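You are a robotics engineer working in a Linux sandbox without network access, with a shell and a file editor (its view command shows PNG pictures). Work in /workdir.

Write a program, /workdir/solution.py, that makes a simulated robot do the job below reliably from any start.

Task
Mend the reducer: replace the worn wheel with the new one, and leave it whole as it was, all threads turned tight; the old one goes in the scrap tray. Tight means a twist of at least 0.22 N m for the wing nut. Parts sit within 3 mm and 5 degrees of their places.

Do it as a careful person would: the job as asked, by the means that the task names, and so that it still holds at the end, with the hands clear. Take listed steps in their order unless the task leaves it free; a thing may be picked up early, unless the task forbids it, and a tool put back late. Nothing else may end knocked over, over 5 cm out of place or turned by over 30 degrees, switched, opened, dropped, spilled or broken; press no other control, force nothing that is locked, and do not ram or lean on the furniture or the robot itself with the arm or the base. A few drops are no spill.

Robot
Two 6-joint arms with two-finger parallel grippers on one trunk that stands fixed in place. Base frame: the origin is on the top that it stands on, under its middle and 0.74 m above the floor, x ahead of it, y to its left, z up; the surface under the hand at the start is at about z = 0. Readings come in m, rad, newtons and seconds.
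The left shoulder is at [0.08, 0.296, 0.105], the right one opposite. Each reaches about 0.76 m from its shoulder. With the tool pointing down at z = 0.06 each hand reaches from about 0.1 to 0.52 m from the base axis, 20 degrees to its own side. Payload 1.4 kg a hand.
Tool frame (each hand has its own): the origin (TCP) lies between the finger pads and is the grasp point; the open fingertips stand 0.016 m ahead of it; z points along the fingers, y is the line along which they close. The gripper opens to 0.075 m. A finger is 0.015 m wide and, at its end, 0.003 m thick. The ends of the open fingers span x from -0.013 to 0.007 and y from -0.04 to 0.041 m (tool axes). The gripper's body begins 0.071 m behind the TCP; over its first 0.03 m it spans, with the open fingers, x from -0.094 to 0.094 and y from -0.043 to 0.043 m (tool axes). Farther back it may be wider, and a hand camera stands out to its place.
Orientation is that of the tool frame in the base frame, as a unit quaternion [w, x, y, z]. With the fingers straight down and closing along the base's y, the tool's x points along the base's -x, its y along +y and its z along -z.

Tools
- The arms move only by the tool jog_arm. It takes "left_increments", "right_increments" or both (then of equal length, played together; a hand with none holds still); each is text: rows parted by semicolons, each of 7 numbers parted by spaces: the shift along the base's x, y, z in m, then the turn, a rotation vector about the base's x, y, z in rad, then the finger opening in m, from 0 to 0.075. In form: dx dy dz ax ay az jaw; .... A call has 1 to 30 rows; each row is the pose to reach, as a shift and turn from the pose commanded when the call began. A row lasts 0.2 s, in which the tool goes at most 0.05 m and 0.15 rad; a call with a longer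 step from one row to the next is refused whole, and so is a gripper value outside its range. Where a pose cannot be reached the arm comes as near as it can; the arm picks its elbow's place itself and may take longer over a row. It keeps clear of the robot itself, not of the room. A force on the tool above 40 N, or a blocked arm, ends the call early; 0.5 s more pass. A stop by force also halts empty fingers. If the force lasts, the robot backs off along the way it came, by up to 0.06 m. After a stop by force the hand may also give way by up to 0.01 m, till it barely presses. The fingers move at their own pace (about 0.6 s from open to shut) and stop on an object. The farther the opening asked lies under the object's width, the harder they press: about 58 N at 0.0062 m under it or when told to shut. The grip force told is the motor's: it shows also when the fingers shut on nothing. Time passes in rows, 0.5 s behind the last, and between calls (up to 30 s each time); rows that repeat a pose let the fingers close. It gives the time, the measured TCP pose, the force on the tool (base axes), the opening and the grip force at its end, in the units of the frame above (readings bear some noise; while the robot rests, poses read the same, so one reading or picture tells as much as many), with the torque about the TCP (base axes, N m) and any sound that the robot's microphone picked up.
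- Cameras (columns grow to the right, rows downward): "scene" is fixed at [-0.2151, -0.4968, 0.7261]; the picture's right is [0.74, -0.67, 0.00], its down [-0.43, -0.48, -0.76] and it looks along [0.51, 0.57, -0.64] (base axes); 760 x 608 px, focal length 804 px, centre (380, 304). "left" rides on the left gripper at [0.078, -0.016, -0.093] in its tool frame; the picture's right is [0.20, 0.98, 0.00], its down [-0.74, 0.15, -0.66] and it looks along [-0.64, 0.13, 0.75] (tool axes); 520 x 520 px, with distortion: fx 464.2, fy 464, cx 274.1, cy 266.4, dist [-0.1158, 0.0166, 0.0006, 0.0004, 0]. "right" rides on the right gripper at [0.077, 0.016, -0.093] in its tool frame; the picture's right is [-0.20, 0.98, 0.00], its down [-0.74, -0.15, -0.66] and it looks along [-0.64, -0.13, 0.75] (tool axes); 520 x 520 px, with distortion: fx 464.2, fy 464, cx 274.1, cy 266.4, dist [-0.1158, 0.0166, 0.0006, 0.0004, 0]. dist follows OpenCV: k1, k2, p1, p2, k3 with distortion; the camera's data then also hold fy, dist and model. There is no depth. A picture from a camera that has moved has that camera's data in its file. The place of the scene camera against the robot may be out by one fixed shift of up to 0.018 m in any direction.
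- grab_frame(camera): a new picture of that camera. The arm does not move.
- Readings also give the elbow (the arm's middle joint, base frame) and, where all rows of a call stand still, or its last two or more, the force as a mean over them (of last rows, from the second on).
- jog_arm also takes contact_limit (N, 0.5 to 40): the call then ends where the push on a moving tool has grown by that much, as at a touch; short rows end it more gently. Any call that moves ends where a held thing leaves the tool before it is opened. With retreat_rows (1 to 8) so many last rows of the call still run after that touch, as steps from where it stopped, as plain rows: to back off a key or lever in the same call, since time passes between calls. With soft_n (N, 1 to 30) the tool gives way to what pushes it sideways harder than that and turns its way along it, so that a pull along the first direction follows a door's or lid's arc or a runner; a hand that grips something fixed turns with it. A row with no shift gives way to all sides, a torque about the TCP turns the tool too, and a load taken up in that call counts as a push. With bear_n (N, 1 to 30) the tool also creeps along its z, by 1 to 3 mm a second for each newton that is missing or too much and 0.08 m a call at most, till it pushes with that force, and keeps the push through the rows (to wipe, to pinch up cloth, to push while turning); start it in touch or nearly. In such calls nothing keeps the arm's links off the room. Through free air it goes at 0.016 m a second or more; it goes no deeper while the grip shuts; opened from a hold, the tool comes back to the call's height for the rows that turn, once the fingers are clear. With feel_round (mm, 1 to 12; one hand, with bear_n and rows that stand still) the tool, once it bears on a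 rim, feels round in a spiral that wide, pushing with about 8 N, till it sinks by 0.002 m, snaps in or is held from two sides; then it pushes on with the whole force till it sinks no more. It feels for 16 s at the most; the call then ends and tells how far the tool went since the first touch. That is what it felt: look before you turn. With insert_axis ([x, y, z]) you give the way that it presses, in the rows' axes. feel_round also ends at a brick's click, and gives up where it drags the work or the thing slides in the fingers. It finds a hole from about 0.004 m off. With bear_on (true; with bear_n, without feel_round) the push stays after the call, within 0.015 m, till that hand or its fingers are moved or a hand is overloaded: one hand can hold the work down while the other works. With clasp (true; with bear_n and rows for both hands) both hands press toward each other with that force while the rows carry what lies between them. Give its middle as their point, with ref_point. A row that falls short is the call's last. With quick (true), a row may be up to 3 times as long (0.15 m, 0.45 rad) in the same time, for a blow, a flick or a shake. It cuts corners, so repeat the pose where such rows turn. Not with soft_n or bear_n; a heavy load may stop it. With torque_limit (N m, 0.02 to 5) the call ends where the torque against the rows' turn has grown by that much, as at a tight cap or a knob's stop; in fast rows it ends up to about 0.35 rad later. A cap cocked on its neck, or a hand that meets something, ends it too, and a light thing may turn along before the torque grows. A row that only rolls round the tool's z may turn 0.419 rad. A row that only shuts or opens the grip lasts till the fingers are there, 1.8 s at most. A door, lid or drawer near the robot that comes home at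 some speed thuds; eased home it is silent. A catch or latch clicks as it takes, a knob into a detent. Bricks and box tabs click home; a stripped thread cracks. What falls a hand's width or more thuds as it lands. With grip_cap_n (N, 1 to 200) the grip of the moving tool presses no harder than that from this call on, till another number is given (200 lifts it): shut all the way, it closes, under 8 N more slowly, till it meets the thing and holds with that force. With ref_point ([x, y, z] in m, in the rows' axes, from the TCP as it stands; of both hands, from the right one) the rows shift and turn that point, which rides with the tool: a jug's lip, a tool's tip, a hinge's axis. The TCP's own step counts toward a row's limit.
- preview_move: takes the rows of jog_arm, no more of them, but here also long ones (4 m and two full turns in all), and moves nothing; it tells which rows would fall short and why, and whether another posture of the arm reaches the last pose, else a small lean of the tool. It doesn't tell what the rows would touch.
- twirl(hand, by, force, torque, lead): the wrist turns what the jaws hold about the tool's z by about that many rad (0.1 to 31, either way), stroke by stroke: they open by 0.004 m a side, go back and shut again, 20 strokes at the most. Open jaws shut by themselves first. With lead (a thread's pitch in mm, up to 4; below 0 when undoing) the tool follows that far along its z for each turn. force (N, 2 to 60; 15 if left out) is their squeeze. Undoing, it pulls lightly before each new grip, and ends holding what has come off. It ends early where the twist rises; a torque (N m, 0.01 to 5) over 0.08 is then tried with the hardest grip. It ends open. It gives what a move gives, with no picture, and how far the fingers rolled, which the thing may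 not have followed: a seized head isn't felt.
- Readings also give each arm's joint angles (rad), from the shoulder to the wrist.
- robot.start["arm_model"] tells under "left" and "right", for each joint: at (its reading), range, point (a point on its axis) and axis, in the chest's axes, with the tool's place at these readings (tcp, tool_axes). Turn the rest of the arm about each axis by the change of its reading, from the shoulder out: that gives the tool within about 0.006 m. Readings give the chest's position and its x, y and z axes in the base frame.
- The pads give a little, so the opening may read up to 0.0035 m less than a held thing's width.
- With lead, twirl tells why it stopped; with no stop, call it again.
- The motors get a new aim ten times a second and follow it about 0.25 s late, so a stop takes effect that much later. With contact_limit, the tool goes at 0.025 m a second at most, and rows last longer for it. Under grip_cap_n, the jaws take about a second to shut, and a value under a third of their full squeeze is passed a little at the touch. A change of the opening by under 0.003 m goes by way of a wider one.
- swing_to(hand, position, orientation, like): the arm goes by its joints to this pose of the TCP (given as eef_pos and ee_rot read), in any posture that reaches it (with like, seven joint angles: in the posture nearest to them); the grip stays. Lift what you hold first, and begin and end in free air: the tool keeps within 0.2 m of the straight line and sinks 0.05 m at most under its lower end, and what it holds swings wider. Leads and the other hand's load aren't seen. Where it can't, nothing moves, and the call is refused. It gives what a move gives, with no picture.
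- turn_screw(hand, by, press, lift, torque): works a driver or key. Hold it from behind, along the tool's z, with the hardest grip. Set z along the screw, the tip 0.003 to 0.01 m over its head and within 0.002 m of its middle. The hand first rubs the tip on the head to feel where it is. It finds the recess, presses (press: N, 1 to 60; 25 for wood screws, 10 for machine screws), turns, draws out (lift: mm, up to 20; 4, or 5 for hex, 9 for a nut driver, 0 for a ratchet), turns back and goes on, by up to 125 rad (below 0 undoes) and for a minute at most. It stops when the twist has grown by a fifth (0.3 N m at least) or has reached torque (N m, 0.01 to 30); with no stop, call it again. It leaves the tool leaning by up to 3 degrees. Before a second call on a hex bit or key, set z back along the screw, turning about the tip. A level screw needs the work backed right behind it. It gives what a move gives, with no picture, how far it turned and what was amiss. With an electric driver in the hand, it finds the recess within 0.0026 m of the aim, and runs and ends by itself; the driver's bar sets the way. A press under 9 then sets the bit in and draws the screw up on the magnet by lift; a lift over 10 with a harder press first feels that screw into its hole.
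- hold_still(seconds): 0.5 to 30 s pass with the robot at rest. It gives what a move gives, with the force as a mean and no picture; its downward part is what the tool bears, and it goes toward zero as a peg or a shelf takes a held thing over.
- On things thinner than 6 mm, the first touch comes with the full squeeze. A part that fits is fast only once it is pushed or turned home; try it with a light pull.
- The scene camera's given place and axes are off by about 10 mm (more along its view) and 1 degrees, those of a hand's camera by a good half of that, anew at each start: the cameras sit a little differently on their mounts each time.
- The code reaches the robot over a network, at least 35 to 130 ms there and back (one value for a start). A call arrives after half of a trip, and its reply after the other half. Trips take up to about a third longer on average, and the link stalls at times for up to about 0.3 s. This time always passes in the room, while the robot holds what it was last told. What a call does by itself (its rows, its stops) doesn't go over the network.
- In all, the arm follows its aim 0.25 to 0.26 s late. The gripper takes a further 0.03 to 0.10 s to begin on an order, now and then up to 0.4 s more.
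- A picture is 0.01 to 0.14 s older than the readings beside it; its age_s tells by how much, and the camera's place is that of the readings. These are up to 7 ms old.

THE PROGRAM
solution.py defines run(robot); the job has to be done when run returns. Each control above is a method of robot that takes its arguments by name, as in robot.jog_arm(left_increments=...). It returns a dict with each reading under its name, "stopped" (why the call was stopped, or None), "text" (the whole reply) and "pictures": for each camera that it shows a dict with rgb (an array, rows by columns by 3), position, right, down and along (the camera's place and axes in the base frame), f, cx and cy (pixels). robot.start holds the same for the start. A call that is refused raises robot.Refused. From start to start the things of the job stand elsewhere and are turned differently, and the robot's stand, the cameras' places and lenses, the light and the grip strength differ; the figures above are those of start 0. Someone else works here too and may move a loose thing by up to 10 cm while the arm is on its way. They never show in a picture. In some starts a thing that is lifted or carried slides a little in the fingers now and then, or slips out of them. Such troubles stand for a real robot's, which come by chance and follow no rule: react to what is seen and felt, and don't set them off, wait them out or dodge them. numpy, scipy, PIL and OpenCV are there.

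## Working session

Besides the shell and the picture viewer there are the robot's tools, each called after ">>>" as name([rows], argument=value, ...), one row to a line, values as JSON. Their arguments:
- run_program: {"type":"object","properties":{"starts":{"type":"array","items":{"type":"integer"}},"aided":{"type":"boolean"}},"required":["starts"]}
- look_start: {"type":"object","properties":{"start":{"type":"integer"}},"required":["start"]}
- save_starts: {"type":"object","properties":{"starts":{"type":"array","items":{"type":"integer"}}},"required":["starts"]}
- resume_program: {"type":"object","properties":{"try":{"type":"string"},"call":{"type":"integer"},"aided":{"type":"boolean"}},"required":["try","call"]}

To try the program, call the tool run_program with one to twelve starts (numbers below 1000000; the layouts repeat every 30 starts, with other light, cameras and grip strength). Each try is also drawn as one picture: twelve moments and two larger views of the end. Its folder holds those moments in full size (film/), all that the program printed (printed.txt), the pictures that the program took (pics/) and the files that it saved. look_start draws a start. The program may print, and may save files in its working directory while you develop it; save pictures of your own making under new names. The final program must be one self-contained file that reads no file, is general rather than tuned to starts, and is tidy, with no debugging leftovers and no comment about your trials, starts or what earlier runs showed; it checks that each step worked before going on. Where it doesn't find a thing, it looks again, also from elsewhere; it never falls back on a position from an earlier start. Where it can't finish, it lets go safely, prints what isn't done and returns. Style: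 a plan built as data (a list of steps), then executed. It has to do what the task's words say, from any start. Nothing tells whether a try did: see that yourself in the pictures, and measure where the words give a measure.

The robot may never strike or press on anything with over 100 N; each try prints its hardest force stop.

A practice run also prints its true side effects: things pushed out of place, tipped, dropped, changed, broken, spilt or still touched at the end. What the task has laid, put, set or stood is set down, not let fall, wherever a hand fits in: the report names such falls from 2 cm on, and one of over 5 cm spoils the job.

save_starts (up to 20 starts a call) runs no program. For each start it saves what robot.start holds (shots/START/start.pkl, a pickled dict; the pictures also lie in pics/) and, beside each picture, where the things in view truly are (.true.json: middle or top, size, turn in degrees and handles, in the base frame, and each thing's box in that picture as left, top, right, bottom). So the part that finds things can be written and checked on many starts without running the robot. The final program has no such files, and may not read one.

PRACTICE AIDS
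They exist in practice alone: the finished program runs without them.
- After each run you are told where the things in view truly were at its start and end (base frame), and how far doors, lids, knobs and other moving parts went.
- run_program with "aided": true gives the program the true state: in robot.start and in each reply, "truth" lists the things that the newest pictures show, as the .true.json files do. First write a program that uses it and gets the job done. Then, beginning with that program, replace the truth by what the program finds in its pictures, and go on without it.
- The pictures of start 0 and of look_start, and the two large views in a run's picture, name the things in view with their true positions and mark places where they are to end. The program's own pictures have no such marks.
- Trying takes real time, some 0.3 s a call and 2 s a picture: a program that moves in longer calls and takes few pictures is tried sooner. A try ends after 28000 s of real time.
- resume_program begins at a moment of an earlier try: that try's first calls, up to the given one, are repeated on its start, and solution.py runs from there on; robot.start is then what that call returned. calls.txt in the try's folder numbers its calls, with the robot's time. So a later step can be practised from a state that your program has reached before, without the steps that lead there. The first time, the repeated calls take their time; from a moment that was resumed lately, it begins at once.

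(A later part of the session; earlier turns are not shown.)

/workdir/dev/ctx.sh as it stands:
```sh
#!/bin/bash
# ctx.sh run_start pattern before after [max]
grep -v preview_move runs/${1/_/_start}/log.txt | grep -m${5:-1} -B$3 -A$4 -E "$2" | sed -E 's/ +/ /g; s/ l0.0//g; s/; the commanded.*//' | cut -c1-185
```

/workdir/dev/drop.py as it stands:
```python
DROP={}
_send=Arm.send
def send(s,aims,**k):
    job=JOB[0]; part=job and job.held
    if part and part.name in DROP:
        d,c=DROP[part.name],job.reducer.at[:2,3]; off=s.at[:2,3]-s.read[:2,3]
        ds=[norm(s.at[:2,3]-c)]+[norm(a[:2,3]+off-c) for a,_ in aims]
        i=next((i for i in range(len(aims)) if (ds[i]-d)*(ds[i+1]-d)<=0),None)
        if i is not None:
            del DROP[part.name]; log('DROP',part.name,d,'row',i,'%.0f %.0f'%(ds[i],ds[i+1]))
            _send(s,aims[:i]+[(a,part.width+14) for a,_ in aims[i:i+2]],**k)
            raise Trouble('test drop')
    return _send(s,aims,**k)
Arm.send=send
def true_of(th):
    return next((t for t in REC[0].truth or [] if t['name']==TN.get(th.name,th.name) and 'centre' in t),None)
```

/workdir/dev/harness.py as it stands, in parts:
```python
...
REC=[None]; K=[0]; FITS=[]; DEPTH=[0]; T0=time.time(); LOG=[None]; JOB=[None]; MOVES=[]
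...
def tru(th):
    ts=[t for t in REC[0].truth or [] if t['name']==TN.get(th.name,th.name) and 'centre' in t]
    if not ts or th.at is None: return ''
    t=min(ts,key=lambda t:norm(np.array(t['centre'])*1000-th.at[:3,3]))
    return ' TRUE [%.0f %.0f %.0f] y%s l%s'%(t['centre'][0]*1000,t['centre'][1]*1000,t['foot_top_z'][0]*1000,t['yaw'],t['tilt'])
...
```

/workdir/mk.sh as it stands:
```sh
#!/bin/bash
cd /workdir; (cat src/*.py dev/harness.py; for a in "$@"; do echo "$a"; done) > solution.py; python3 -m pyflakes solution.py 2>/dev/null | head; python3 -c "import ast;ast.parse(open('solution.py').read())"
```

>>> run_program(starts=[269,143,310,312,313,314,315,316,317,318], aided=true)

```text
start 269: the program ran to its end; ended at 360 s after 228 calls; force stops 0; side effects: none; picture: runs/040_start269/film.png
truly, at the start (base frame, m): keyed shaft middle [0.22, 0.15, 0.047], turned -180.0 degrees; new wheel middle [0.31, -0.026, 0.016], turned 51.0 degrees; side cover middle [0.22, 0.15, 0.061], turned -90.0 degrees; wing nut middle [0.18, 0.19, 0.069], turned -90.0 degrees; wing nut middle [0.26, 0.11, 0.069], turned -90.0 degrees; scrap tray top [0.357, -0.187, 0.004], turned -61.0 degrees; leaflet middle [0.488, 0.201, 0.133], turned -91.0 degrees; scrap tray middle [0.357, -0.187, 0.018], turned -61.0 degrees; reducer housing middle [0.227, 0.14, 0.036], turned -90.0 degrees
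truly, at the end (base frame, m): keyed shaft middle [0.22, 0.15, 0.047], turned -180.0 degrees; new wheel middle [0.31, -0.026, 0.016], turned 51.0 degrees; steel spacer middle [0.295, 0.241, 0.006], turned -64.0 degrees; side cover middle [0.17, -0.03, 0.013], turned -130.0 degrees; wing nut middle [0.276, 0.325, 0.011], turned 180.0 degrees; wing nut middle [0.296, 0.147, 0.011], turned -35.0 degrees; worn wheel middle [0.22, 0.15, 0.034], turned -180.0 degrees; scrap tray top [0.357, -0.187, 0.004], turned -61.0 degrees; leaflet middle [0.488, 0.201, 0.133], turned -91.0 degrees; reducer housing middle [0.227, 0.141, 0.036], turned -90.0 degrees; scrap tray middle [0.357, -0.187, 0.018], turned -61.0 degrees
121 first  from [281. 381.  53.] {(276, 325, 11, 0)}
176 second from [326. 207.  71.] {(296, 147, 11, 0), (276, 325, 11, 0)}
228 spacer from [315. 298.  54.] {(295, 241, 6, 0)}
end: call 228, 360 s (real 694)

start 143: the program ran to its end; ended at 378 s after 230 calls; force stops 0; side effects: none; picture: runs/040_start143/film.png
truly, at the start (base frame, m): keyed shaft middle [0.22, 0.05, 0.047], turned -180.0 degrees; new wheel middle [0.063, 0.155, 0.016], turned 44.0 degrees; side cover middle [0.22, 0.05, 0.061], turned -90.0 degrees; wing nut middle [0.18, 0.09, 0.069], turned -90.0 degrees; wing nut middle [0.26, 0.01, 0.069], turned -90.0 degrees; scrap tray middle [0.254, -0.185, 0.018], turned 46.0 degrees; leaflet middle [0.551, 0.084, 0.133], turned -92.0 degrees; reducer housing middle [0.227, 0.04, 0.036], turned -90.0 degrees
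truly, at the end (base frame, m): keyed shaft middle [0.22, 0.05, 0.047], turned -180.0 degrees; new wheel middle [0.063, 0.155, 0.016], turned 44.0 degrees; steel spacer middle [0.259, 0.088, 0.058], turned -80.0 degrees; side cover middle [0.294, 0.318, 0.013], turned -50.0 degrees; wing nut middle [0.299, 0.218, 0.011], turned 145.0 degrees; wing nut middle [0.304, 0.063, 0.011], turned 78.0 degrees; worn wheel middle [0.22, 0.05, 0.034], turned -180.0 degrees; reducer housing middle [0.227, 0.041, 0.036], turned -90.0 degrees; scrap tray middle [0.254, -0.185, 0.018], turned 46.0 degrees; leaflet middle [0.551, 0.084, 0.133], turned -92.0 degrees
120 first  from [309. 255.  53.] {(299, 218, 11, 0)}
176 second from [330. 110.  61.] {(304, 63, 11, 0), (299, 218, 11, 0)}
230 spacer from [296. 139.  73.] {(259, 88, 58, 0)}
end: call 230, 378 s (real 730)

start 310: the program ran to its end; ended at 380 s after 241 calls; force stops 0; side effects: none; picture: runs/040_start310/film.png
truly, at the start (base frame, m): keyed shaft middle [0.22, 0.15, 0.047], turned -180.0 degrees; new wheel middle [0.199, 0.012, 0.016], turned 126.0 degrees; side cover middle [0.22, 0.15, 0.061], turned -90.0 degrees; wing nut middle [0.18, 0.19, 0.069], turned -90.0 degrees; wing nut middle [0.26, 0.11, 0.069], turned -90.0 degrees; scrap tray middle [0.336, -0.199, 0.018], turned -123.0 degrees; reducer housing middle [0.227, 0.14, 0.036], turned -90.0 degrees; leaflet middle [0.465, 0.17, 0.133], turned -100.0 degrees
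truly, at the end (base frame, m): keyed shaft middle [0.22, 0.15, 0.047], turned -180.0 degrees; new wheel middle [0.199, 0.012, 0.016], turned 126.0 degrees; steel spacer middle [0.297, 0.307, 0.006], turned -49.0 degrees; side cover middle [0.273, 0.391, 0.013], turned -30.0 degrees; wing nut middle [0.27, 0.283, 0.011], turned 157.0 degrees; wing nut middle [0.315, 0.194, 0.011], turned 41.0 degrees; worn wheel middle [0.22, 0.15, 0.034], turned -180.0 degrees; scrap tray top [0.336, -0.199, 0.004], turned -123.0 degrees; scrap tray middle [0.336, -0.199, 0.018], turned -123.0 degrees; reducer housing middle [0.227, 0.141, 0.036], turned -90.0 degrees; leaflet middle [0.465, 0.17, 0.133], turned -100.0 degrees
125 first  from [279. 303.  52.] {(270, 283, 11, 0)}
183 second from [325. 236.  54.] {(315, 194, 11, 0), (270, 283, 11, 0)}
241 spacer from [292. 365.  53.] {(297, 307, 6, 0)}
end: call 241, 380 s (real 714)

start 312: the program ran to its end; ended at 358 s after 223 calls; force stops 0; side effects: none; picture: runs/040_start312/film.png
truly, at the start (base frame, m): keyed shaft middle [0.22, 0.15, 0.047], turned -180.0 degrees; new wheel middle [0.256, -0.017, 0.016], turned -101.0 degrees; side cover middle [0.22, 0.15, 0.061], turned -90.0 degrees; wing nut middle [0.18, 0.19, 0.069], turned -90.0 degrees; wing nut middle [0.26, 0.11, 0.069], turned -90.0 degrees; leaflet middle [0.432, 0.176, 0.133], turned -89.0 degrees; reducer housing middle [0.227, 0.14, 0.036], turned -90.0 degrees; scrap tray middle [0.226, -0.175, 0.018], turned -95.0 degrees
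truly, at the end (base frame, m): keyed shaft middle [0.22, 0.15, 0.047], turned -180.0 degrees; new wheel middle [0.256, -0.017, 0.016], turned -101.0 degrees; steel spacer middle [0.311, 0.226, 0.011], turned -179.0 degrees; side cover middle [0.256, 0.456, 0.013], turned -9.0 degrees; wing nut middle [0.252, 0.258, 0.011], turned 36.0 degrees; wing nut middle [0.316, 0.272, 0.011], turned 36.0 degrees; worn wheel middle [0.22, 0.15, 0.034], turned -180.0 degrees; leaflet middle [0.433, 0.176, 0.133], turned -89.0 degrees; reducer housing middle [0.227, 0.14, 0.036], turned -90.0 degrees; scrap tray middle [0.226, -0.175, 0.018], turned -95.0 degrees
118 first  from [260. 289.  54.] {(252, 258, 11, 0)}
171 second from [303. 293. 122.] {(316, 272, 11, 0), (252, 258, 11, 0)}
223 spacer from [283. 223. 107.] {(311, 226, 11, 90)}
end: call 223, 358 s (real 695)

start 313: the program ran to its end; ended at 408 s after 246 calls; force stops 0; side effects: none; picture: runs/040_start313/film.png
truly, at the start (base frame, m): keyed shaft middle [0.22, 0.05, 0.047], turned -180.0 degrees; new wheel middle [0.256, -0.101, 0.016], turned 32.0 degrees; side cover middle [0.22, 0.05, 0.061], turned -90.0 degrees; wing nut middle [0.18, 0.09, 0.069], turned -90.0 degrees; wing nut middle [0.26, 0.01, 0.069], turned -90.0 degrees; scrap tray top [0.309, -0.249, 0.004], turned -89.0 degrees; scrap tray middle [0.309, -0.249, 0.018], turned -89.0 degrees; leaflet middle [0.473, 0.137, 0.133], turned -81.0 degrees; reducer housing middle [0.227, 0.04, 0.036], turned -90.0 degrees
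truly, at the end (base frame, m): keyed shaft middle [0.22, 0.05, 0.047], turned -180.0 degrees; new wheel middle [0.256, -0.101, 0.016], turned 32.0 degrees; steel spacer middle [0.238, 0.067, 0.047], turned 115.0 degrees; side cover middle [0.275, 0.403, 0.013], turned -30.0 degrees; wing nut middle [0.305, 0.23, 0.011], turned 174.0 degrees; wing nut middle [0.355, 0.152, 0.011], turned 106.0 degrees; worn wheel middle [0.22, 0.05, 0.034], turned -180.0 degrees; scrap tray top [0.309, -0.249, 0.004], turned -89.0 degrees; reducer housing middle [0.227, 0.04, 0.036], turned -90.0 degrees; scrap tray middle [0.309, -0.249, 0.018], turned -89.0 degrees; leaflet middle [0.473, 0.137, 0.133], turned -81.0 degrees
129 first  from [310. 250.  87.] {(305, 230, 11, 0)}
188 second from [358. 190. 100.] {(305, 230, 11, 0), (355, 152, 11, 0)}
246 spacer from [282. 104. 107.] {(238, 67, 47, 90)}
end: call 246, 407 s (real 762)

start 314: the program ran to its end; ended at 386 s after 238 calls; force stops 0; side effects: none; picture: runs/040_start314/film.png
truly, at the start (base frame, m): keyed shaft middle [0.22, 0.05, 0.047], turned -180.0 degrees; new wheel middle [0.078, -0.078, 0.016], turned -171.0 degrees; side cover middle [0.22, 0.05, 0.061], turned -90.0 degrees; wing nut middle [0.18, 0.09, 0.069], turned -90.0 degrees; wing nut middle [0.26, 0.01, 0.069], turned -90.0 degrees; scrap tray top [0.247, -0.281, 0.004], turned -61.0 degrees; scrap tray middle [0.247, -0.281, 0.018], turned -61.0 degrees; leaflet middle [0.451, 0.134, 0.133], turned -91.0 degrees; reducer housing middle [0.227, 0.04, 0.036], turned -90.0 degrees
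truly, at the end (base frame, m): keyed shaft middle [0.22, 0.05, 0.047], turned -180.0 degrees; new wheel middle [0.078, -0.078, 0.016], turned -171.0 degrees; steel spacer middle [0.317, 0.19, 0.006], turned -57.0 degrees; side cover middle [0.268, 0.358, 0.013], turned -30.0 degrees; wing nut middle [0.292, 0.249, 0.011], turned -161.0 degrees; wing nut middle [0.336, 0.129, 0.011], turned 119.0 degrees; worn wheel middle [0.22, 0.05, 0.034], turned -180.0 degrees; scrap tray top [0.247, -0.281, 0.004], turned -61.0 degrees; scrap tray middle [0.247, -0.281, 0.018], turned -61.0 degrees; leaflet middle [0.451, 0.134, 0.133], turned -91.0 degrees; reducer housing middle [0.227, 0.041, 0.036], turned -90.0 degrees
116 first  from [310. 286.  56.] {(292, 249, 11, 0)}
182 second from [342. 193. 117.] {(292, 249, 11, 0), (336, 129, 11, 0)}
238 spacer from [341. 246. 105.] {(317, 190, 6, 0)}
end: call 238, 386 s (real 729)

start 315: the program ran to its end; ended at 364 s after 222 calls; force stops 0; side effects: none; picture: runs/040_start315/film.png
truly, at the start (base frame, m): keyed shaft middle [0.22, 0.15, 0.047], turned -180.0 degrees; new wheel middle [0.344, 0.152, 0.016], turned 9.0 degrees; side cover middle [0.22, 0.15, 0.061], turned -90.0 degrees; wing nut middle [0.18, 0.19, 0.069], turned -90.0 degrees; wing nut middle [0.26, 0.11, 0.069], turned -90.0 degrees; scrap tray top [0.174, -0.099, 0.004], turned 100.0 degrees; leaflet middle [0.539, 0.143, 0.133], turned -88.0 degrees; reducer housing middle [0.227, 0.14, 0.036], turned -90.0 degrees; scrap tray middle [0.174, -0.099, 0.018], turned 100.0 degrees
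truly, at the end (base frame, m): keyed shaft middle [0.22, 0.15, 0.047], turned -180.0 degrees; new wheel middle [0.344, 0.152, 0.016], turned 9.0 degrees; steel spacer middle [0.302, 0.27, 0.006], turned -52.0 degrees; side cover middle [0.315, 0.348, 0.013], turned -30.0 degrees; wing nut middle [0.263, 0.248, 0.011], turned 154.0 degrees; wing nut middle [0.31, 0.184, 0.011], turned 33.0 degrees; worn wheel middle [0.22, 0.15, 0.034], turned -180.0 degrees; reducer housing middle [0.227, 0.141, 0.036], turned -90.0 degrees; scrap tray middle [0.174, -0.099, 0.018], turned 100.0 degrees; leaflet middle [0.539, 0.143, 0.133], turned -88.0 degrees
116 first  from [269. 288.  54.] {(263, 248, 11, 0)}
169 second from [307. 209.  57.] {(310, 184, 11, 0), (263, 248, 11, 0)}
222 spacer from [294. 325.  53.] {(302, 270, 6, 0)}
end: call 222, 364 s (real 644)

start 316: the program ran to its end; ended at 407 s after 242 calls; force stops 0; side effects: none; picture: runs/040_start316/film.png
truly, at the start (base frame, m): keyed shaft middle [0.22, 0.15, 0.047], turned -180.0 degrees; new wheel middle [0.282, 0.0, 0.016], turned 49.0 degrees; side cover middle [0.22, 0.15, 0.061], turned -90.0 degrees; wing nut middle [0.18, 0.19, 0.069], turned -90.0 degrees; wing nut middle [0.26, 0.11, 0.069], turned -90.0 degrees; scrap tray middle [0.311, -0.201, 0.018], turned -91.0 degrees; leaflet middle [0.491, 0.252, 0.133], turned -74.0 degrees; reducer housing middle [0.227, 0.14, 0.036], turned -90.0 degrees
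truly, at the end (base frame, m): keyed shaft middle [0.22, 0.15, 0.047], turned -180.0 degrees; new wheel middle [0.282, 0.0, 0.016], turned 49.0 degrees; steel spacer middle [0.287, 0.218, 0.006], turned -66.0 degrees; side cover middle [0.258, 0.451, 0.013], turned -10.0 degrees; wing nut middle [0.241, 0.235, 0.007], turned -173.0 degrees; wing nut middle [0.381, 0.225, 0.006], turned 148.0 degrees; worn wheel middle [0.22, 0.15, 0.034], turned -180.0 degrees; scrap tray top [0.311, -0.201, 0.004], turned -91.0 degrees; reducer housing middle [0.227, 0.14, 0.036], turned -90.0 degrees; leaflet middle [0.491, 0.252, 0.133], turned -74.0 degrees; scrap tray middle [0.311, -0.201, 0.018], turned -91.0 degrees
117 first  from [233. 246.  59.] {(241, 235, 7, 90)}
172 second from [318. 283.  95.] {(381, 225, 6, 114)}
take off the cover: the left arm was stopped: stopped in row 1 (left hand): the held thing left the tool; the commanded pose is now the measured one
242 spacer from [289. 254.  93.] {(287, 218, 6, 0)}
end: call 242, 406 s (real 699)

start 317: the program ran to its end; ended at 347 s after 220 calls; force stops 0; side effects: wg spacer on the floor; picture: runs/040_start317/film.png
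truly, at the start (base frame, m): keyed shaft middle [0.22, -0.15, 0.047], turned -180.0 degrees; new wheel middle [0.162, -0.023, 0.016], turned 53.0 degrees; side cover middle [0.22, -0.15, 0.061], turned -90.0 degrees; wing nut middle [0.18, -0.11, 0.069], turned -90.0 degrees; wing nut middle [0.26, -0.19, 0.069], turned -90.0 degrees; scrap tray top [0.185, -0.517, 0.004], turned -123.0 degrees; leaflet middle [0.514, -0.207, 0.133], turned -86.0 degrees; reducer housing middle [0.227, -0.16, 0.036], turned -90.0 degrees; scrap tray middle [0.185, -0.517, 0.018], turned -123.0 degrees
truly, at the end (base frame, m): keyed shaft middle [0.22, -0.15, 0.047], turned -180.0 degrees; new wheel middle [0.162, -0.023, 0.016], turned 53.0 degrees; side cover middle [0.29, -0.382, 0.013], turned -160.0 degrees; wing nut middle [0.308, -0.283, 0.011], turned 25.0 degrees; worn wheel middle [0.22, -0.15, 0.034], turned -180.0 degrees; scrap tray top [0.185, -0.517, 0.004], turned -123.0 degrees; reducer housing middle [0.227, -0.16, 0.036], turned -90.0 degrees; leaflet middle [0.514, -0.207, 0.133], turned -86.0 degrees; scrap tray middle [0.185, -0.517, 0.018], turned -123.0 degrees
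101 first  from [ 323. -314.   54.] {(308, -283, 11, 0)}
159 second from [ 320. -245.   68.] {(308, -283, 11, 0), (333, -250, 6, 114)}
220 spacer from [ 151. -103.   73.] set()
end: call 220, 346 s (real 674)

start 318: the program ran to its end; ended at 371 s after 229 calls; force stops 0; side effects: none; picture: runs/040_start318/film.png
truly, at the start (base frame, m): keyed shaft middle [0.22, 0.05, 0.047], turned -180.0 degrees; new wheel middle [0.2, -0.091, 0.016], turned 124.0 degrees; side cover middle [0.22, 0.05, 0.061], turned -90.0 degrees; wing nut middle [0.18, 0.09, 0.069], turned -90.0 degrees; wing nut middle [0.26, 0.01, 0.069], turned -90.0 degrees; scrap tray top [0.304, -0.261, 0.004], turned -82.0 degrees; scrap tray middle [0.304, -0.261, 0.018], turned -82.0 degrees; leaflet middle [0.545, 0.126, 0.133], turned -88.0 degrees; reducer housing middle [0.227, 0.04, 0.036], turned -90.0 degrees
truly, at the end (base frame, m): keyed shaft middle [0.22, 0.05, 0.047], turned -180.0 degrees; new wheel middle [0.2, -0.091, 0.016], turned 124.0 degrees; steel spacer middle [0.3, 0.152, 0.006], turned -79.0 degrees; side cover middle [0.289, 0.338, 0.013], turned -50.0 degrees; wing nut middle [0.301, 0.237, 0.011], turned 151.0 degrees; wing nut middle [0.344, 0.158, 0.011], turned 13.0 degrees; worn wheel middle [0.22, 0.05, 0.034], turned -180.0 degrees; scrap tray top [0.304, -0.261, 0.004], turned -82.0 degrees; reducer housing middle [0.227, 0.04, 0.036], turned -90.0 degrees; scrap tray middle [0.304, -0.261, 0.018], turned -82.0 degrees; leaflet middle [0.545, 0.126, 0.133], turned -88.0 degrees
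116 first  from [316. 269.  53.] {(301, 237, 11, 0)}
175 second from [363. 217.  53.] {(344, 158, 11, 0), (301, 237, 11, 0)}
229 spacer from [305. 144.  74.] {(300, 152, 6, 0)}
end: call 229, 371 s (real 702)
```

```bash
cd /workdir && cat > dev/drop4.py <<'E'
_attempt=attempt; RNG=[None]
def attempt(job,name,action,*args):
    r=REC[0]
    if RNG[0] is None: RNG[0]=np.random.default_rng(int(abs(r.start['left_eef_pos'][0]*1e4+r.start['right_eef_pos'][1]*1e7)))
    DROP.clear()
    if args and args[0] in(*job.nuts,job.spacer) and not name.startswith('tighten') and RNG[0].random()<(0.35 if name.startswith('take') else 0.7):
        DROP[args[0].name]=RNG[0].uniform(70,200)
    ok=_attempt(job,name,action,*args)
    if not ok:
        r.grab_frame(camera='scene'); print(tru(args[0]))
    return ok
E
./mk.sh "$(cat dev/drop.py dev/drop4.py)"
```

```text
(no output)
```

>>> run_program(starts=[319,320,321,322,324,325,326,327,328,331], aided=true)

```text
start 319: the program ran to its end; ended at 651 s after 443 calls; force stops 0; side effects: none; picture: runs/041_start319/film.png
truly, at the start (base frame, m): keyed shaft middle [0.22, 0.15, 0.047], turned -180.0 degrees; new wheel middle [0.335, -0.015, 0.016], turned 113.0 degrees; side cover middle [0.22, 0.15, 0.061], turned -90.0 degrees; wing nut middle [0.18, 0.19, 0.069], turned -90.0 degrees; wing nut middle [0.26, 0.11, 0.069], turned -90.0 degrees; scrap tray top [0.337, -0.194, 0.004], turned -105.0 degrees; leaflet middle [0.505, 0.205, 0.133], turned -91.0 degrees; scrap tray middle [0.337, -0.194, 0.018], turned -105.0 degrees; reducer housing middle [0.227, 0.14, 0.036], turned -90.0 degrees
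truly, at the end (base frame, m): new wheel middle [0.22, 0.15, 0.034], turned 180.0 degrees; steel spacer middle [0.255, 0.259, 0.011], turned -48.0 degrees; side cover middle [0.312, 0.296, 0.013], turned -50.0 degrees; wing nut middle [0.29, 0.431, 0.011], turned -149.0 degrees; wing nut middle [0.238, 0.49, 0.011], turned 51.0 degrees; worn wheel middle [0.338, -0.195, 0.02], turned 94.0 degrees; scrap tray top [0.337, -0.194, 0.004], turned -105.0 degrees; scrap tray middle [0.337, -0.194, 0.018], turned -105.0 degrees; reducer housing middle [0.227, 0.141, 0.036], turned -90.0 degrees; leaflet middle [0.505, 0.205, 0.133], turned -91.0 degrees
fit the spacer: test drop
fit the spacer: the left arm cannot reach a pose
fit the spacer: the left arm cannot reach a pose
fit the spacer: the left arm cannot reach a pose
fit the spacer: the left arm cannot reach a pose
fit the spacer: the left arm cannot reach a pose
fit the spacer: the left arm cannot reach a pose
 TRUE [255 259 0] y-48.0 l90
GAVE UP
end: call 443, 651 s (real 1000)

start 320: the program ran to its end; ended at 1084 s after 834 calls; force stops 0; side effects: none; picture: runs/041_start320/film.png
truly, at the start (base frame, m): keyed shaft middle [0.22, 0.1, 0.047], turned -180.0 degrees; new wheel middle [0.251, -0.071, 0.016], turned -124.0 degrees; side cover middle [0.22, 0.1, 0.061], turned -90.0 degrees; wing nut middle [0.18, 0.14, 0.069], turned -90.0 degrees; wing nut middle [0.26, 0.06, 0.069], turned -90.0 degrees; leaflet middle [0.542, 0.185, 0.133], turned -94.0 degrees; scrap tray middle [0.216, -0.239, 0.018], turned -78.0 degrees; reducer housing middle [0.227, 0.09, 0.036], turned -90.0 degrees
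truly, at the end (base frame, m): keyed shaft middle [0.22, 0.1, 0.047], turned -180.0 degrees; new wheel middle [0.22, 0.1, 0.034], turned 180.0 degrees; steel spacer middle [0.339, 0.2, 0.011], turned -62.0 degrees; side cover middle [0.291, 0.248, 0.013], turned -70.0 degrees; wing nut middle [0.307, 0.385, 0.011], turned -160.0 degrees; wing nut middle [0.267, 0.457, 0.011], turned 40.0 degrees; worn wheel middle [0.219, -0.241, 0.02], turned 112.0 degrees; scrap tray top [0.216, -0.239, 0.004], turned -78.0 degrees; scrap tray middle [0.216, -0.239, 0.018], turned -78.0 degrees; reducer housing middle [0.227, 0.091, 0.036], turned -90.0 degrees; leaflet middle [0.542, 0.185, 0.133], turned -94.0 degrees
fit the spacer: test drop
fit the spacer: the spacer is not to be seen
fit the spacer: the spacer is not to be seen
fit the spacer: the spacer is not to be seen
fit the spacer: the spacer is not to be seen
fit the spacer: the spacer is not to be seen
fit the spacer: the spacer is not to be seen
 TRUE [339 200 -1] y-62.0 l34
GAVE UP
end: call 834, 1084 s (real 1653)

start 321: the program ran to its end; ended at 1079 s after 774 calls; force stops 0; side effects: none; picture: runs/041_start321/film.png
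truly, at the start (base frame, m): keyed shaft middle [0.22, 0.15, 0.047], turned -180.0 degrees; new wheel middle [0.344, 0.147, 0.016], turned 28.0 degrees; side cover middle [0.22, 0.15, 0.061], turned -90.0 degrees; wing nut middle [0.18, 0.19, 0.069], turned -90.0 degrees; wing nut middle [0.26, 0.11, 0.069], turned -90.0 degrees; scrap tray top [0.167, -0.137, 0.004], turned -112.0 degrees; reducer housing middle [0.227, 0.14, 0.036], turned -90.0 degrees; leaflet middle [0.532, 0.03, 0.133], turned -97.0 degrees; scrap tray middle [0.167, -0.137, 0.018], turned -112.0 degrees
truly, at the end (base frame, m): keyed shaft middle [0.22, 0.15, 0.047], turned 180.0 degrees; new wheel middle [0.22, 0.15, 0.034], turned -180.0 degrees; steel spacer middle [0.304, 0.27, 0.016], turned -53.0 degrees; side cover middle [0.351, 0.285, 0.013], turned -48.0 degrees; wing nut middle [0.25, 0.234, 0.011], turned 146.0 degrees; wing nut middle [0.264, 0.338, 0.011], turned 11.0 degrees; worn wheel middle [0.168, -0.137, 0.02], turned -163.0 degrees; scrap tray top [0.167, -0.137, 0.004], turned -112.0 degrees; reducer housing middle [0.227, 0.141, 0.036], turned -90.0 degrees; scrap tray middle [0.167, -0.137, 0.018], turned -112.0 degrees; leaflet middle [0.543, 0.033, 0.133], turned -92.0 degrees
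take off the first wing nut: test drop
fit the spacer: test drop
fit the spacer: the spacer is not to be seen
fit the spacer: the spacer is not to be seen
fit the spacer: the spacer is not to be seen
fit the spacer: the spacer is not to be seen
fit the spacer: the spacer is not to be seen
fit the spacer: the spacer is not to be seen

GAVE UP
end: call 774, 1079 s (real 1648)

start 322: the program ran to its end; ended at 888 s after 771 calls; force stops 0; side effects: none; picture: runs/041_start322/film.png
truly, at the start (base frame, m): keyed shaft middle [0.22, 0.05, 0.047], turned -180.0 degrees; new wheel middle [0.277, -0.136, 0.016], turned 131.0 degrees; side cover middle [0.22, 0.05, 0.061], turned -90.0 degrees; wing nut middle [0.18, 0.09, 0.069], turned -90.0 degrees; wing nut middle [0.26, 0.01, 0.069], turned -90.0 degrees; scrap tray top [0.235, -0.31, 0.004], turned -59.0 degrees; leaflet middle [0.496, 0.15, 0.133], turned -84.0 degrees; scrap tray middle [0.235, -0.31, 0.018], turned -59.0 degrees; reducer housing middle [0.227, 0.04, 0.036], turned -90.0 degrees
truly, at the end (base frame, m): keyed shaft middle [0.22, 0.05, 0.047], turned 180.0 degrees; side cover middle [0.22, 0.05, 0.061], turned -90.0 degrees; wing nut middle [0.18, 0.09, 0.069], turned 76.0 degrees; wing nut middle [0.297, 0.052, 0.011], turned 78.0 degrees; worn wheel middle [0.234, -0.311, 0.02], turned 40.0 degrees; scrap tray top [0.235, -0.31, 0.004], turned -59.0 degrees; scrap tray middle [0.235, -0.31, 0.018], turned -59.0 degrees; reducer housing middle [0.227, 0.041, 0.036], turned -90.0 degrees; leaflet middle [0.496, 0.15, 0.133], turned -84.0 degrees
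take off the second wing nut: test drop
put on the first wing nut: test drop
put on the second wing nut: no arm can move the second wing nut
put on the second wing nut: no arm can move the second wing nut
put on the second wing nut: no arm can move the second wing nut
put on the second wing nut: no arm can move the second wing nut
put on the second wing nut: no arm can move the second wing nut
put on the second wing nut: no arm can move the second wing nut
put on the second wing nut: no arm can move the second wing nut
 TRUE [297 52 0] y78.0 l0
GAVE UP
end: call 771, 888 s (real 1469)

start 324: the program ran to its end; ended at 530 s after 379 calls; force stops 0; side effects: none; picture: runs/041_start324/film.png
truly, at the start (base frame, m): keyed shaft middle [0.22, 0.15, 0.047], turned -180.0 degrees; new wheel middle [0.141, -0.003, 0.016], turned 110.0 degrees; side cover middle [0.22, 0.15, 0.061], turned -90.0 degrees; wing nut middle [0.18, 0.19, 0.069], turned -90.0 degrees; wing nut middle [0.26, 0.11, 0.069], turned -90.0 degrees; reducer housing middle [0.227, 0.14, 0.036], turned -90.0 degrees; leaflet middle [0.431, 0.116, 0.133], turned -89.0 degrees; scrap tray middle [0.214, -0.205, 0.018], turned -106.0 degrees
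truly, at the end (base frame, m): keyed shaft middle [0.22, 0.15, 0.047], turned -180.0 degrees; new wheel middle [0.22, 0.15, 0.034], turned 180.0 degrees; steel spacer middle [0.271, 0.251, 0.006], turned -61.0 degrees; side cover middle [0.262, 0.392, 0.013], turned -30.0 degrees; wing nut middle [0.24, 0.248, 0.011], turned 169.0 degrees; wing nut middle [0.185, 0.518, 0.011], turned 60.0 degrees; worn wheel middle [0.212, -0.204, 0.02], turned 83.0 degrees; scrap tray top [0.214, -0.205, 0.004], turned -106.0 degrees; scrap tray middle [0.214, -0.205, 0.018], turned -106.0 degrees; reducer housing middle [0.227, 0.141, 0.036], turned -90.0 degrees; leaflet middle [0.431, 0.116, 0.133], turned -89.0 degrees
take off the first wing nut: test drop
fit the spacer: test drop
fit the spacer: no arm can move the spacer
fit the spacer: no arm can move the spacer
fit the spacer: no arm can move the spacer
fit the spacer: no arm can move the spacer
fit the spacer: no arm can move the spacer
fit the spacer: no arm can move the spacer
 TRUE [271 251 0] y-61.0 l0
GAVE UP
end: call 379, 530 s (real 875)

start 325: the program ran to its end; ended at 689 s after 586 calls; force stops 0; side effects: none; picture: runs/041_start325/film.png
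truly, at the start (base frame, m): keyed shaft middle [0.22, 0.15, 0.047], turned -180.0 degrees; new wheel middle [0.286, -0.018, 0.016], turned 18.0 degrees; side cover middle [0.22, 0.15, 0.061], turned -90.0 degrees; wing nut middle [0.18, 0.19, 0.069], turned -90.0 degrees; wing nut middle [0.26, 0.11, 0.069], turned -90.0 degrees; scrap tray top [0.278, -0.195, 0.004], turned -116.0 degrees; leaflet middle [0.527, 0.208, 0.133], turned -84.0 degrees; scrap tray middle [0.278, -0.195, 0.018], turned -116.0 degrees; reducer housing middle [0.227, 0.14, 0.036], turned -90.0 degrees
truly, at the end (base frame, m): keyed shaft middle [0.22, 0.15, 0.047], turned -180.0 degrees; side cover middle [0.22, 0.15, 0.061], turned -90.0 degrees; wing nut middle [0.24, 0.24, 0.011], turned 161.0 degrees; worn wheel middle [0.279, -0.197, 0.02], turned 104.0 degrees; scrap tray top [0.278, -0.195, 0.004], turned -116.0 degrees; scrap tray middle [0.278, -0.195, 0.018], turned -116.0 degrees; reducer housing middle [0.227, 0.14, 0.036], turned -90.0 degrees; leaflet middle [0.527, 0.208, 0.133], turned -84.0 degrees
take off the first wing nut: test drop
fit the spacer: test drop
fit the cover: the left arm was stopped: stopped in row 10 (left hand): the held thing left the tool; the commanded pose is now the measured one
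put on the first wing nut: test drop
put on the first wing nut: no arm can move the first wing nut
put on the first wing nut: no arm can move the first wing nut
put on the first wing nut: no arm can move the first wing nut
put on the first wing nut: no arm can move the first wing nut
put on the first wing nut: no arm can move the first wing nut
put on the first wing nut: no arm can move the first wing nut
 TRUE [240 240 0] y161.0 l0
GAVE UP
end: call 586, 689 s (real 1096)

start 326: the program ran to its end; ended at 623 s after 536 calls; force stops 0; side effects: none; picture: runs/041_start326/film.png
truly, at the start (base frame, m): keyed shaft middle [0.22, 0.15, 0.047], turned -180.0 degrees; new wheel middle [0.201, -0.011, 0.016], turned -89.0 degrees; side cover middle [0.22, 0.15, 0.061], turned -90.0 degrees; wing nut middle [0.18, 0.19, 0.069], turned -90.0 degrees; wing nut middle [0.26, 0.11, 0.069], turned -90.0 degrees; scrap tray top [0.259, -0.21, 0.004], turned -63.0 degrees; scrap tray middle [0.259, -0.21, 0.018], turned -63.0 degrees; reducer housing middle [0.227, 0.14, 0.036], turned -90.0 degrees; leaflet middle [0.483, 0.147, 0.133], turned -80.0 degrees
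truly, at the end (base frame, m): keyed shaft middle [0.22, 0.15, 0.047], turned -180.0 degrees; side cover middle [0.22, 0.15, 0.061], turned -90.0 degrees; wing nut middle [0.251, 0.257, 0.011], turned 159.0 degrees; worn wheel middle [0.255, -0.212, 0.02], turned 87.0 degrees; scrap tray top [0.259, -0.21, 0.004], turned -63.0 degrees; scrap tray middle [0.259, -0.21, 0.018], turned -63.0 degrees; reducer housing middle [0.227, 0.14, 0.036], turned -90.0 degrees; leaflet middle [0.483, 0.147, 0.133], turned -80.0 degrees
take off the first wing nut: test drop
take off the spacer: test drop
fit the spacer: the spacer has slipped
fit the spacer: test drop
put on the first wing nut: no arm can move the first wing nut
put on the first wing nut: no arm can move the first wing nut
put on the first wing nut: no arm can move the first wing nut
put on the first wing nut: no arm can move the first wing nut
put on the first wing nut: no arm can move the first wing nut
put on the first wing nut: no arm can move the first wing nut
put on the first wing nut: no arm can move the first wing nut
 TRUE [251 257 0] y159.0 l0
GAVE UP
end: call 536, 623 s (real 1010)

start 327: the program ran to its end; ended at 618 s after 533 calls; force stops 0; side effects: none; picture: runs/041_start327/film.png
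truly, at the start (base frame, m): keyed shaft middle [0.22, 0.15, 0.047], turned -180.0 degrees; new wheel middle [0.19, 0.298, 0.016], turned 60.0 degrees; side cover middle [0.22, 0.15, 0.061], turned -90.0 degrees; wing nut middle [0.18, 0.19, 0.069], turned -90.0 degrees; wing nut middle [0.26, 0.11, 0.069], turned -90.0 degrees; scrap tray top [0.311, -0.212, 0.004], turned -53.0 degrees; scrap tray middle [0.311, -0.212, 0.018], turned -53.0 degrees; leaflet middle [0.545, 0.107, 0.133], turned -91.0 degrees; reducer housing middle [0.227, 0.14, 0.036], turned -90.0 degrees
truly, at the end (base frame, m): keyed shaft middle [0.22, 0.15, 0.047], turned -180.0 degrees; side cover middle [0.22, 0.15, 0.061], turned -90.0 degrees; wing nut middle [0.228, 0.227, 0.011], turned 159.0 degrees; worn wheel middle [0.309, -0.214, 0.02], turned 77.0 degrees; scrap tray top [0.311, -0.212, 0.004], turned -53.0 degrees; scrap tray middle [0.311, -0.212, 0.018], turned -53.0 degrees; reducer housing middle [0.227, 0.141, 0.036], turned -90.0 degrees; leaflet middle [0.545, 0.107, 0.133], turned -91.0 degrees
take off the cover: the place for the cover is taken
put on the first wing nut: test drop
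put on the first wing nut: no arm can move the first wing nut
put on the first wing nut: no arm can move the first wing nut
put on the first wing nut: no arm can move the first wing nut
put on the first wing nut: no arm can move the first wing nut
put on the first wing nut: no arm can move the first wing nut
put on the first wing nut: no arm can move the first wing nut
 TRUE [228 227 0] y159.0 l0
GAVE UP
end: call 533, 618 s (real 1074)

start 328: the program ran to its end; ended at 1256 s after 934 calls; force stops 0; side effects: none; picture: runs/041_start328/film.png
truly, at the start (base frame, m): keyed shaft middle [0.22, 0.1, 0.047], turned -180.0 degrees; new wheel middle [0.305, -0.027, 0.016], turned -1.0 degrees; side cover middle [0.22, 0.1, 0.061], turned -90.0 degrees; wing nut middle [0.18, 0.14, 0.069], turned -90.0 degrees; wing nut middle [0.26, 0.06, 0.069], turned -90.0 degrees; scrap tray middle [0.32, -0.201, 0.018], turned -81.0 degrees; leaflet middle [0.509, 0.115, 0.133], turned -82.0 degrees; reducer housing middle [0.227, 0.09, 0.036], turned -90.0 degrees
truly, at the end (base frame, m): keyed shaft middle [0.22, 0.1, 0.047], turned 180.0 degrees; new wheel middle [0.22, 0.1, 0.034], turned -180.0 degrees; steel spacer middle [0.262, 0.143, 0.058], turned -77.0 degrees; side cover middle [0.273, 0.254, 0.013], turned -70.0 degrees; wing nut middle [0.281, 0.39, 0.011], turned -160.0 degrees; wing nut middle [0.31, 0.133, 0.011], turned 13.0 degrees; worn wheel middle [0.321, -0.203, 0.02], turned 91.0 degrees; scrap tray top [0.32, -0.201, 0.004], turned -81.0 degrees; scrap tray middle [0.32, -0.201, 0.018], turned -81.0 degrees; reducer housing middle [0.227, 0.091, 0.036], turned -90.0 degrees; leaflet middle [0.509, 0.115, 0.133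], turned -82.0 degrees
take off the second wing nut: test drop
take off the spacer: test drop
put the worn wheel in the scrap tray: the right arm was stopped: stopped in row 9 (right hand): the held thing left the tool; the commanded pose is now the measured one
fit the new wheel: the right arm was stopped: stopped in row 19 (right hand): the held thing left the tool; the commanded pose is now the measured one
fit the spacer: the spacer is not to be seen
fit the spacer: the spacer is not to be seen
fit the spacer: the spacer is not to be seen
fit the spacer: no arm can move the spacer
fit the spacer: the spacer is not to be seen
fit the spacer: no arm can move the spacer
fit the spacer: the spacer is not to be seen
 TRUE [262 143 52] y-77.0 l0
GAVE UP
end: call 934, 1256 s (real 1798)

start 331: the program ran to its end; ended at 841 s after 625 calls; force stops 0; side effects: none; picture: runs/041_start331/film.png
truly, at the start (base frame, m): keyed shaft middle [0.22, 0.05, 0.047], turned -180.0 degrees; new wheel middle [0.057, -0.101, 0.016], turned -148.0 degrees; side cover middle [0.22, 0.05, 0.061], turned -90.0 degrees; wing nut middle [0.18, 0.09, 0.069], turned -90.0 degrees; wing nut middle [0.26, 0.01, 0.069], turned -90.0 degrees; scrap tray top [0.203, -0.211, 0.004], turned -95.0 degrees; leaflet middle [0.518, 0.091, 0.133], turned -95.0 degrees; scrap tray middle [0.203, -0.211, 0.018], turned -95.0 degrees; reducer housing middle [0.227, 0.04, 0.036], turned -90.0 degrees
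truly, at the end (base frame, m): keyed shaft middle [0.22, 0.05, 0.047], turned 180.0 degrees; side cover middle [0.22, 0.05, 0.061], turned -90.0 degrees; wing nut middle [0.18, 0.09, 0.069], turned 79.0 degrees; wing nut middle [0.26, 0.01, 0.069], turned 84.0 degrees; worn wheel middle [0.206, -0.211, 0.02], turned 104.0 degrees; scrap tray middle [0.203, -0.211, 0.018], turned -95.0 degrees; reducer housing middle [0.227, 0.04, 0.036], turned -90.0 degrees; leaflet middle [0.518, 0.091, 0.133], turned -95.0 degrees
take off the first wing nut: test drop
take off the second wing nut: test drop
take off the spacer: test drop
fit the spacer: test drop
put on the first wing nut: test drop
end: call 625, 841 s (real 1482)
```

```bash
cd /workdir && sed -n 1,35p src/c_shapes.py; for r in 322 324 325 326 327; do echo == $r; grep -B4 -m1 "TROUBLE no arm" runs/041_start$r/log.txt | sed -E 's/ +/ /g' | cut -c1-220; done; dev/ctx.sh 041_326 'has slipped' 3 1; dev/ctx.sh 041_319 'cannot reach' 6 1
```

```text
# ---------------------------------------------------------------- the hand and the parts

TIP = 14.5              # the fingertips, ahead of the TCP
PADS = 8                # where the fingers bear on a part, ahead of the TCP


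def finger_shape(jaw):
    """Both fingers in the tool's axes."""
    shape = Shape()
    for side in (-1, 1):
        def placed(points):
            return (np.array(points, float) + [0, jaw / 2, 0]) * [1, side, 1]
        shape.line(placed([(5.72, 2.95, 13.4), (5.78, 7.59, -12.7), (5.97, 20.9, -45)]), 1.7)
        shape.line(placed([(5.72, 0.6, 14.4), (5.72, 2.2, 14.4)]), 0.4)
        shape.line(placed([(4.7, 0.08, 14.6), (-5.5, 0.08, 14.6)]), 1, seen_from=[0, -side, 0])
        shape.line(placed([(-5.5, 0.08, 14.6), (-18.6, 0.11, 0), (-54.85, 2.6, -40)]), 3, seen_from=[0, -side, 0])
        knee = box((-30, 5.8), (0, 7.6), [-12.7])
        shape.body(placed(box((-5.5, 5.7), (0, 3), [TIP])), placed(knee))
        shape.body(placed(knee), placed(box((-70, 6), (2, 27), [-58])))
    return shape


def hand_points(jaw):
    """Points on the underside of the fingers, the gripper and its camera, in the tool's axes."""
    fingers = [box(np.linspace(1.2 * (z - TIP) - 8, 6, 8), np.linspace(-1, 1, 7) * (jaw / 2 + thickness), [z])
               for z, thickness in [(TIP, 3), (0, 5.5), (-13, 8), (-25, 13), (-37, 18), (-49, 23)]]
    body = box(np.linspace(-96, 6, 9), np.linspace(-1, 1, 9) * max(43, jaw / 2 + 27), [-60])
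    camera = box(np.linspace(20, 125, 8), (-30, -15, 0, 15, 30), [-71])
    return np.vstack([*fingers, body, camera])


STUDS = [(-40, 40), (40, -40)]
DOWELS = [(-40, -40), (40, 40)]


== 322
[551 737s] travel left hand [227.8 344.8 143.5] y14.8 l0.4 w 74.8 calls 1
[552 741s] travel right hand [251.1 -12.8 83.7] y56.3 l0.7 w 75.1 calls 1
[553 741s] recognise True sc 0.19/0.23/0.18/0.60/0.64/0.00 n68 second wing nut [299.7 51.6 -0.8] y78.4 l0.0 TRUE [297 52 0] y78.0 l0
[565 741s] next_leg second wing nut [299.7 51.6 -0.8] y78.4 l0.0
[565 741s] !!!! TROUBLE no arm can move the second wing nut
== 324
[342 500s] travel left hand [249.2 245.5 70.5] y21.7 l0.4 w 74.6 calls 1
[343 500s] recognise True sc 0.86/0.17/0.21/0.86 n81 spacer [272.4 253. -0.2] y14.8 l0.0 TRUE [271 251 0] y-61.0 l0
[343 500s] find True spacer [272.4 253. -0.2] y14.8 l0.0
[345 500s] next_leg spacer [272.4 253. -0.2] y14.8 l0.0
[345 500s] !!!! TROUBLE no arm can move the spacer
== 325
[477 650s] travel left hand [200.3 223.2 81.1] y-29.4 l0.3 w 74.8 calls 1
[478 650s] recognise True sc 0.77/0.76/0.76/0.27/0.36/0.21 n120 first wing nut [241.3 233. 0.5] y-18.8 l0.0 TRUE [240 240 0] y161.0 l0
[478 650s] find True first wing nut [241.3 233. 0.5] y-18.8 l0.0
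[492 650s] next_leg first wing nut [241.3 233. 0.5] y-18.8 l0.0
[492 650s] !!!! TROUBLE no arm can move the first wing nut
== 326
[409 575s] travel left hand [226.4 265. 81.4] y-12.5 l0.3 w 75.0 calls 1
[410 575s] recognise True sc 0.89/0.88/0.89/0.19/0.25/0.22 n120 first wing nut [249.3 260.4 -0.3] y-21.1 l0.0 TRUE [251 257 0] y159.0 l0
[410 575s] find True first wing nut [249.3 260.4 -0.3] y-21.1 l0.0
[424 575s] next_leg first wing nut [249.3 260.4 -0.3] y-21.1 l0.0
[424 575s] !!!! TROUBLE no arm can move the first wing nut
== 327
[424 581s] travel left hand [210.5 223.2 81.2] y10.9 l0.2 w 74.9 calls 1
[425 581s] recognise True sc 0.84/0.85/0.84/0.85/0.85/0.47 n121 first wing nut [233.2 227.7 -0.5] y-20.7 l0.0 TRUE [228 227 0] y159.0 l0
[425 581s] find True first wing nut [233.2 227.7 -0.5] y-20.7 l0.0
[439 581s] next_leg first wing nut [233.2 227.7 -0.5] y-20.7 l0.0
[439 581s] !!!! TROUBLE no arm can move the first wing nut
[331 489s] follow True sc 0.57 n23 spacer [261.3 226.1 0.4] y36.5 TRUE [263 223 0] y-69.0 l0
[333 492s] shut left hand [261.5 226. 18. ] y76.5 l0.2 w 20.6 calls 1 spacer [261.3 226.1 0.4] y36.5
[333 492s] grasp spacer [261.3 226.1 0.4] y36.5
[335 494s] !!!! TROUBLE the spacer has slipped
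[335 494s] check_hold failed 0.39/0.41/0.42/0.35/0.37/0.40 TRUE [263 223 14] y-69.0 l0
[424 625s] recognise False sc 0.30/0.32/0.25/0.13 n84 spacer [ 248. -160. 0.] y23.6 TRUE [255 259 0] y-48.0 l90
[425 627s] travel right hand [ 224.5 -160.7 71.2] y2.7 w 75.0 calls 1
[426 627s] recognise False sc 0.45/0.39/0.03/0.37 n19 spacer [ 248. -160. 0.] y23.6 TRUE [255 259 0] y-48.0 l90
[427 630s] travel right hand [ 234.1 -177.4 72. ] y48.1 l0.1 w 75.0 calls 1
[428 630s] recognise False sc 0.38/0.18/0.36/0.24 n46 spacer [ 248. -160. 0.] y23.6 TRUE [255 259 0] y-48.0 l90
[429 633s] travel right hand [ 229.3 -343.4 146.6] y-14.0 l0.7 w 75.0 calls 1
[429 633s] !!!! TROUBLE the left arm cannot reach a pose
[429 633s] recover ...
```

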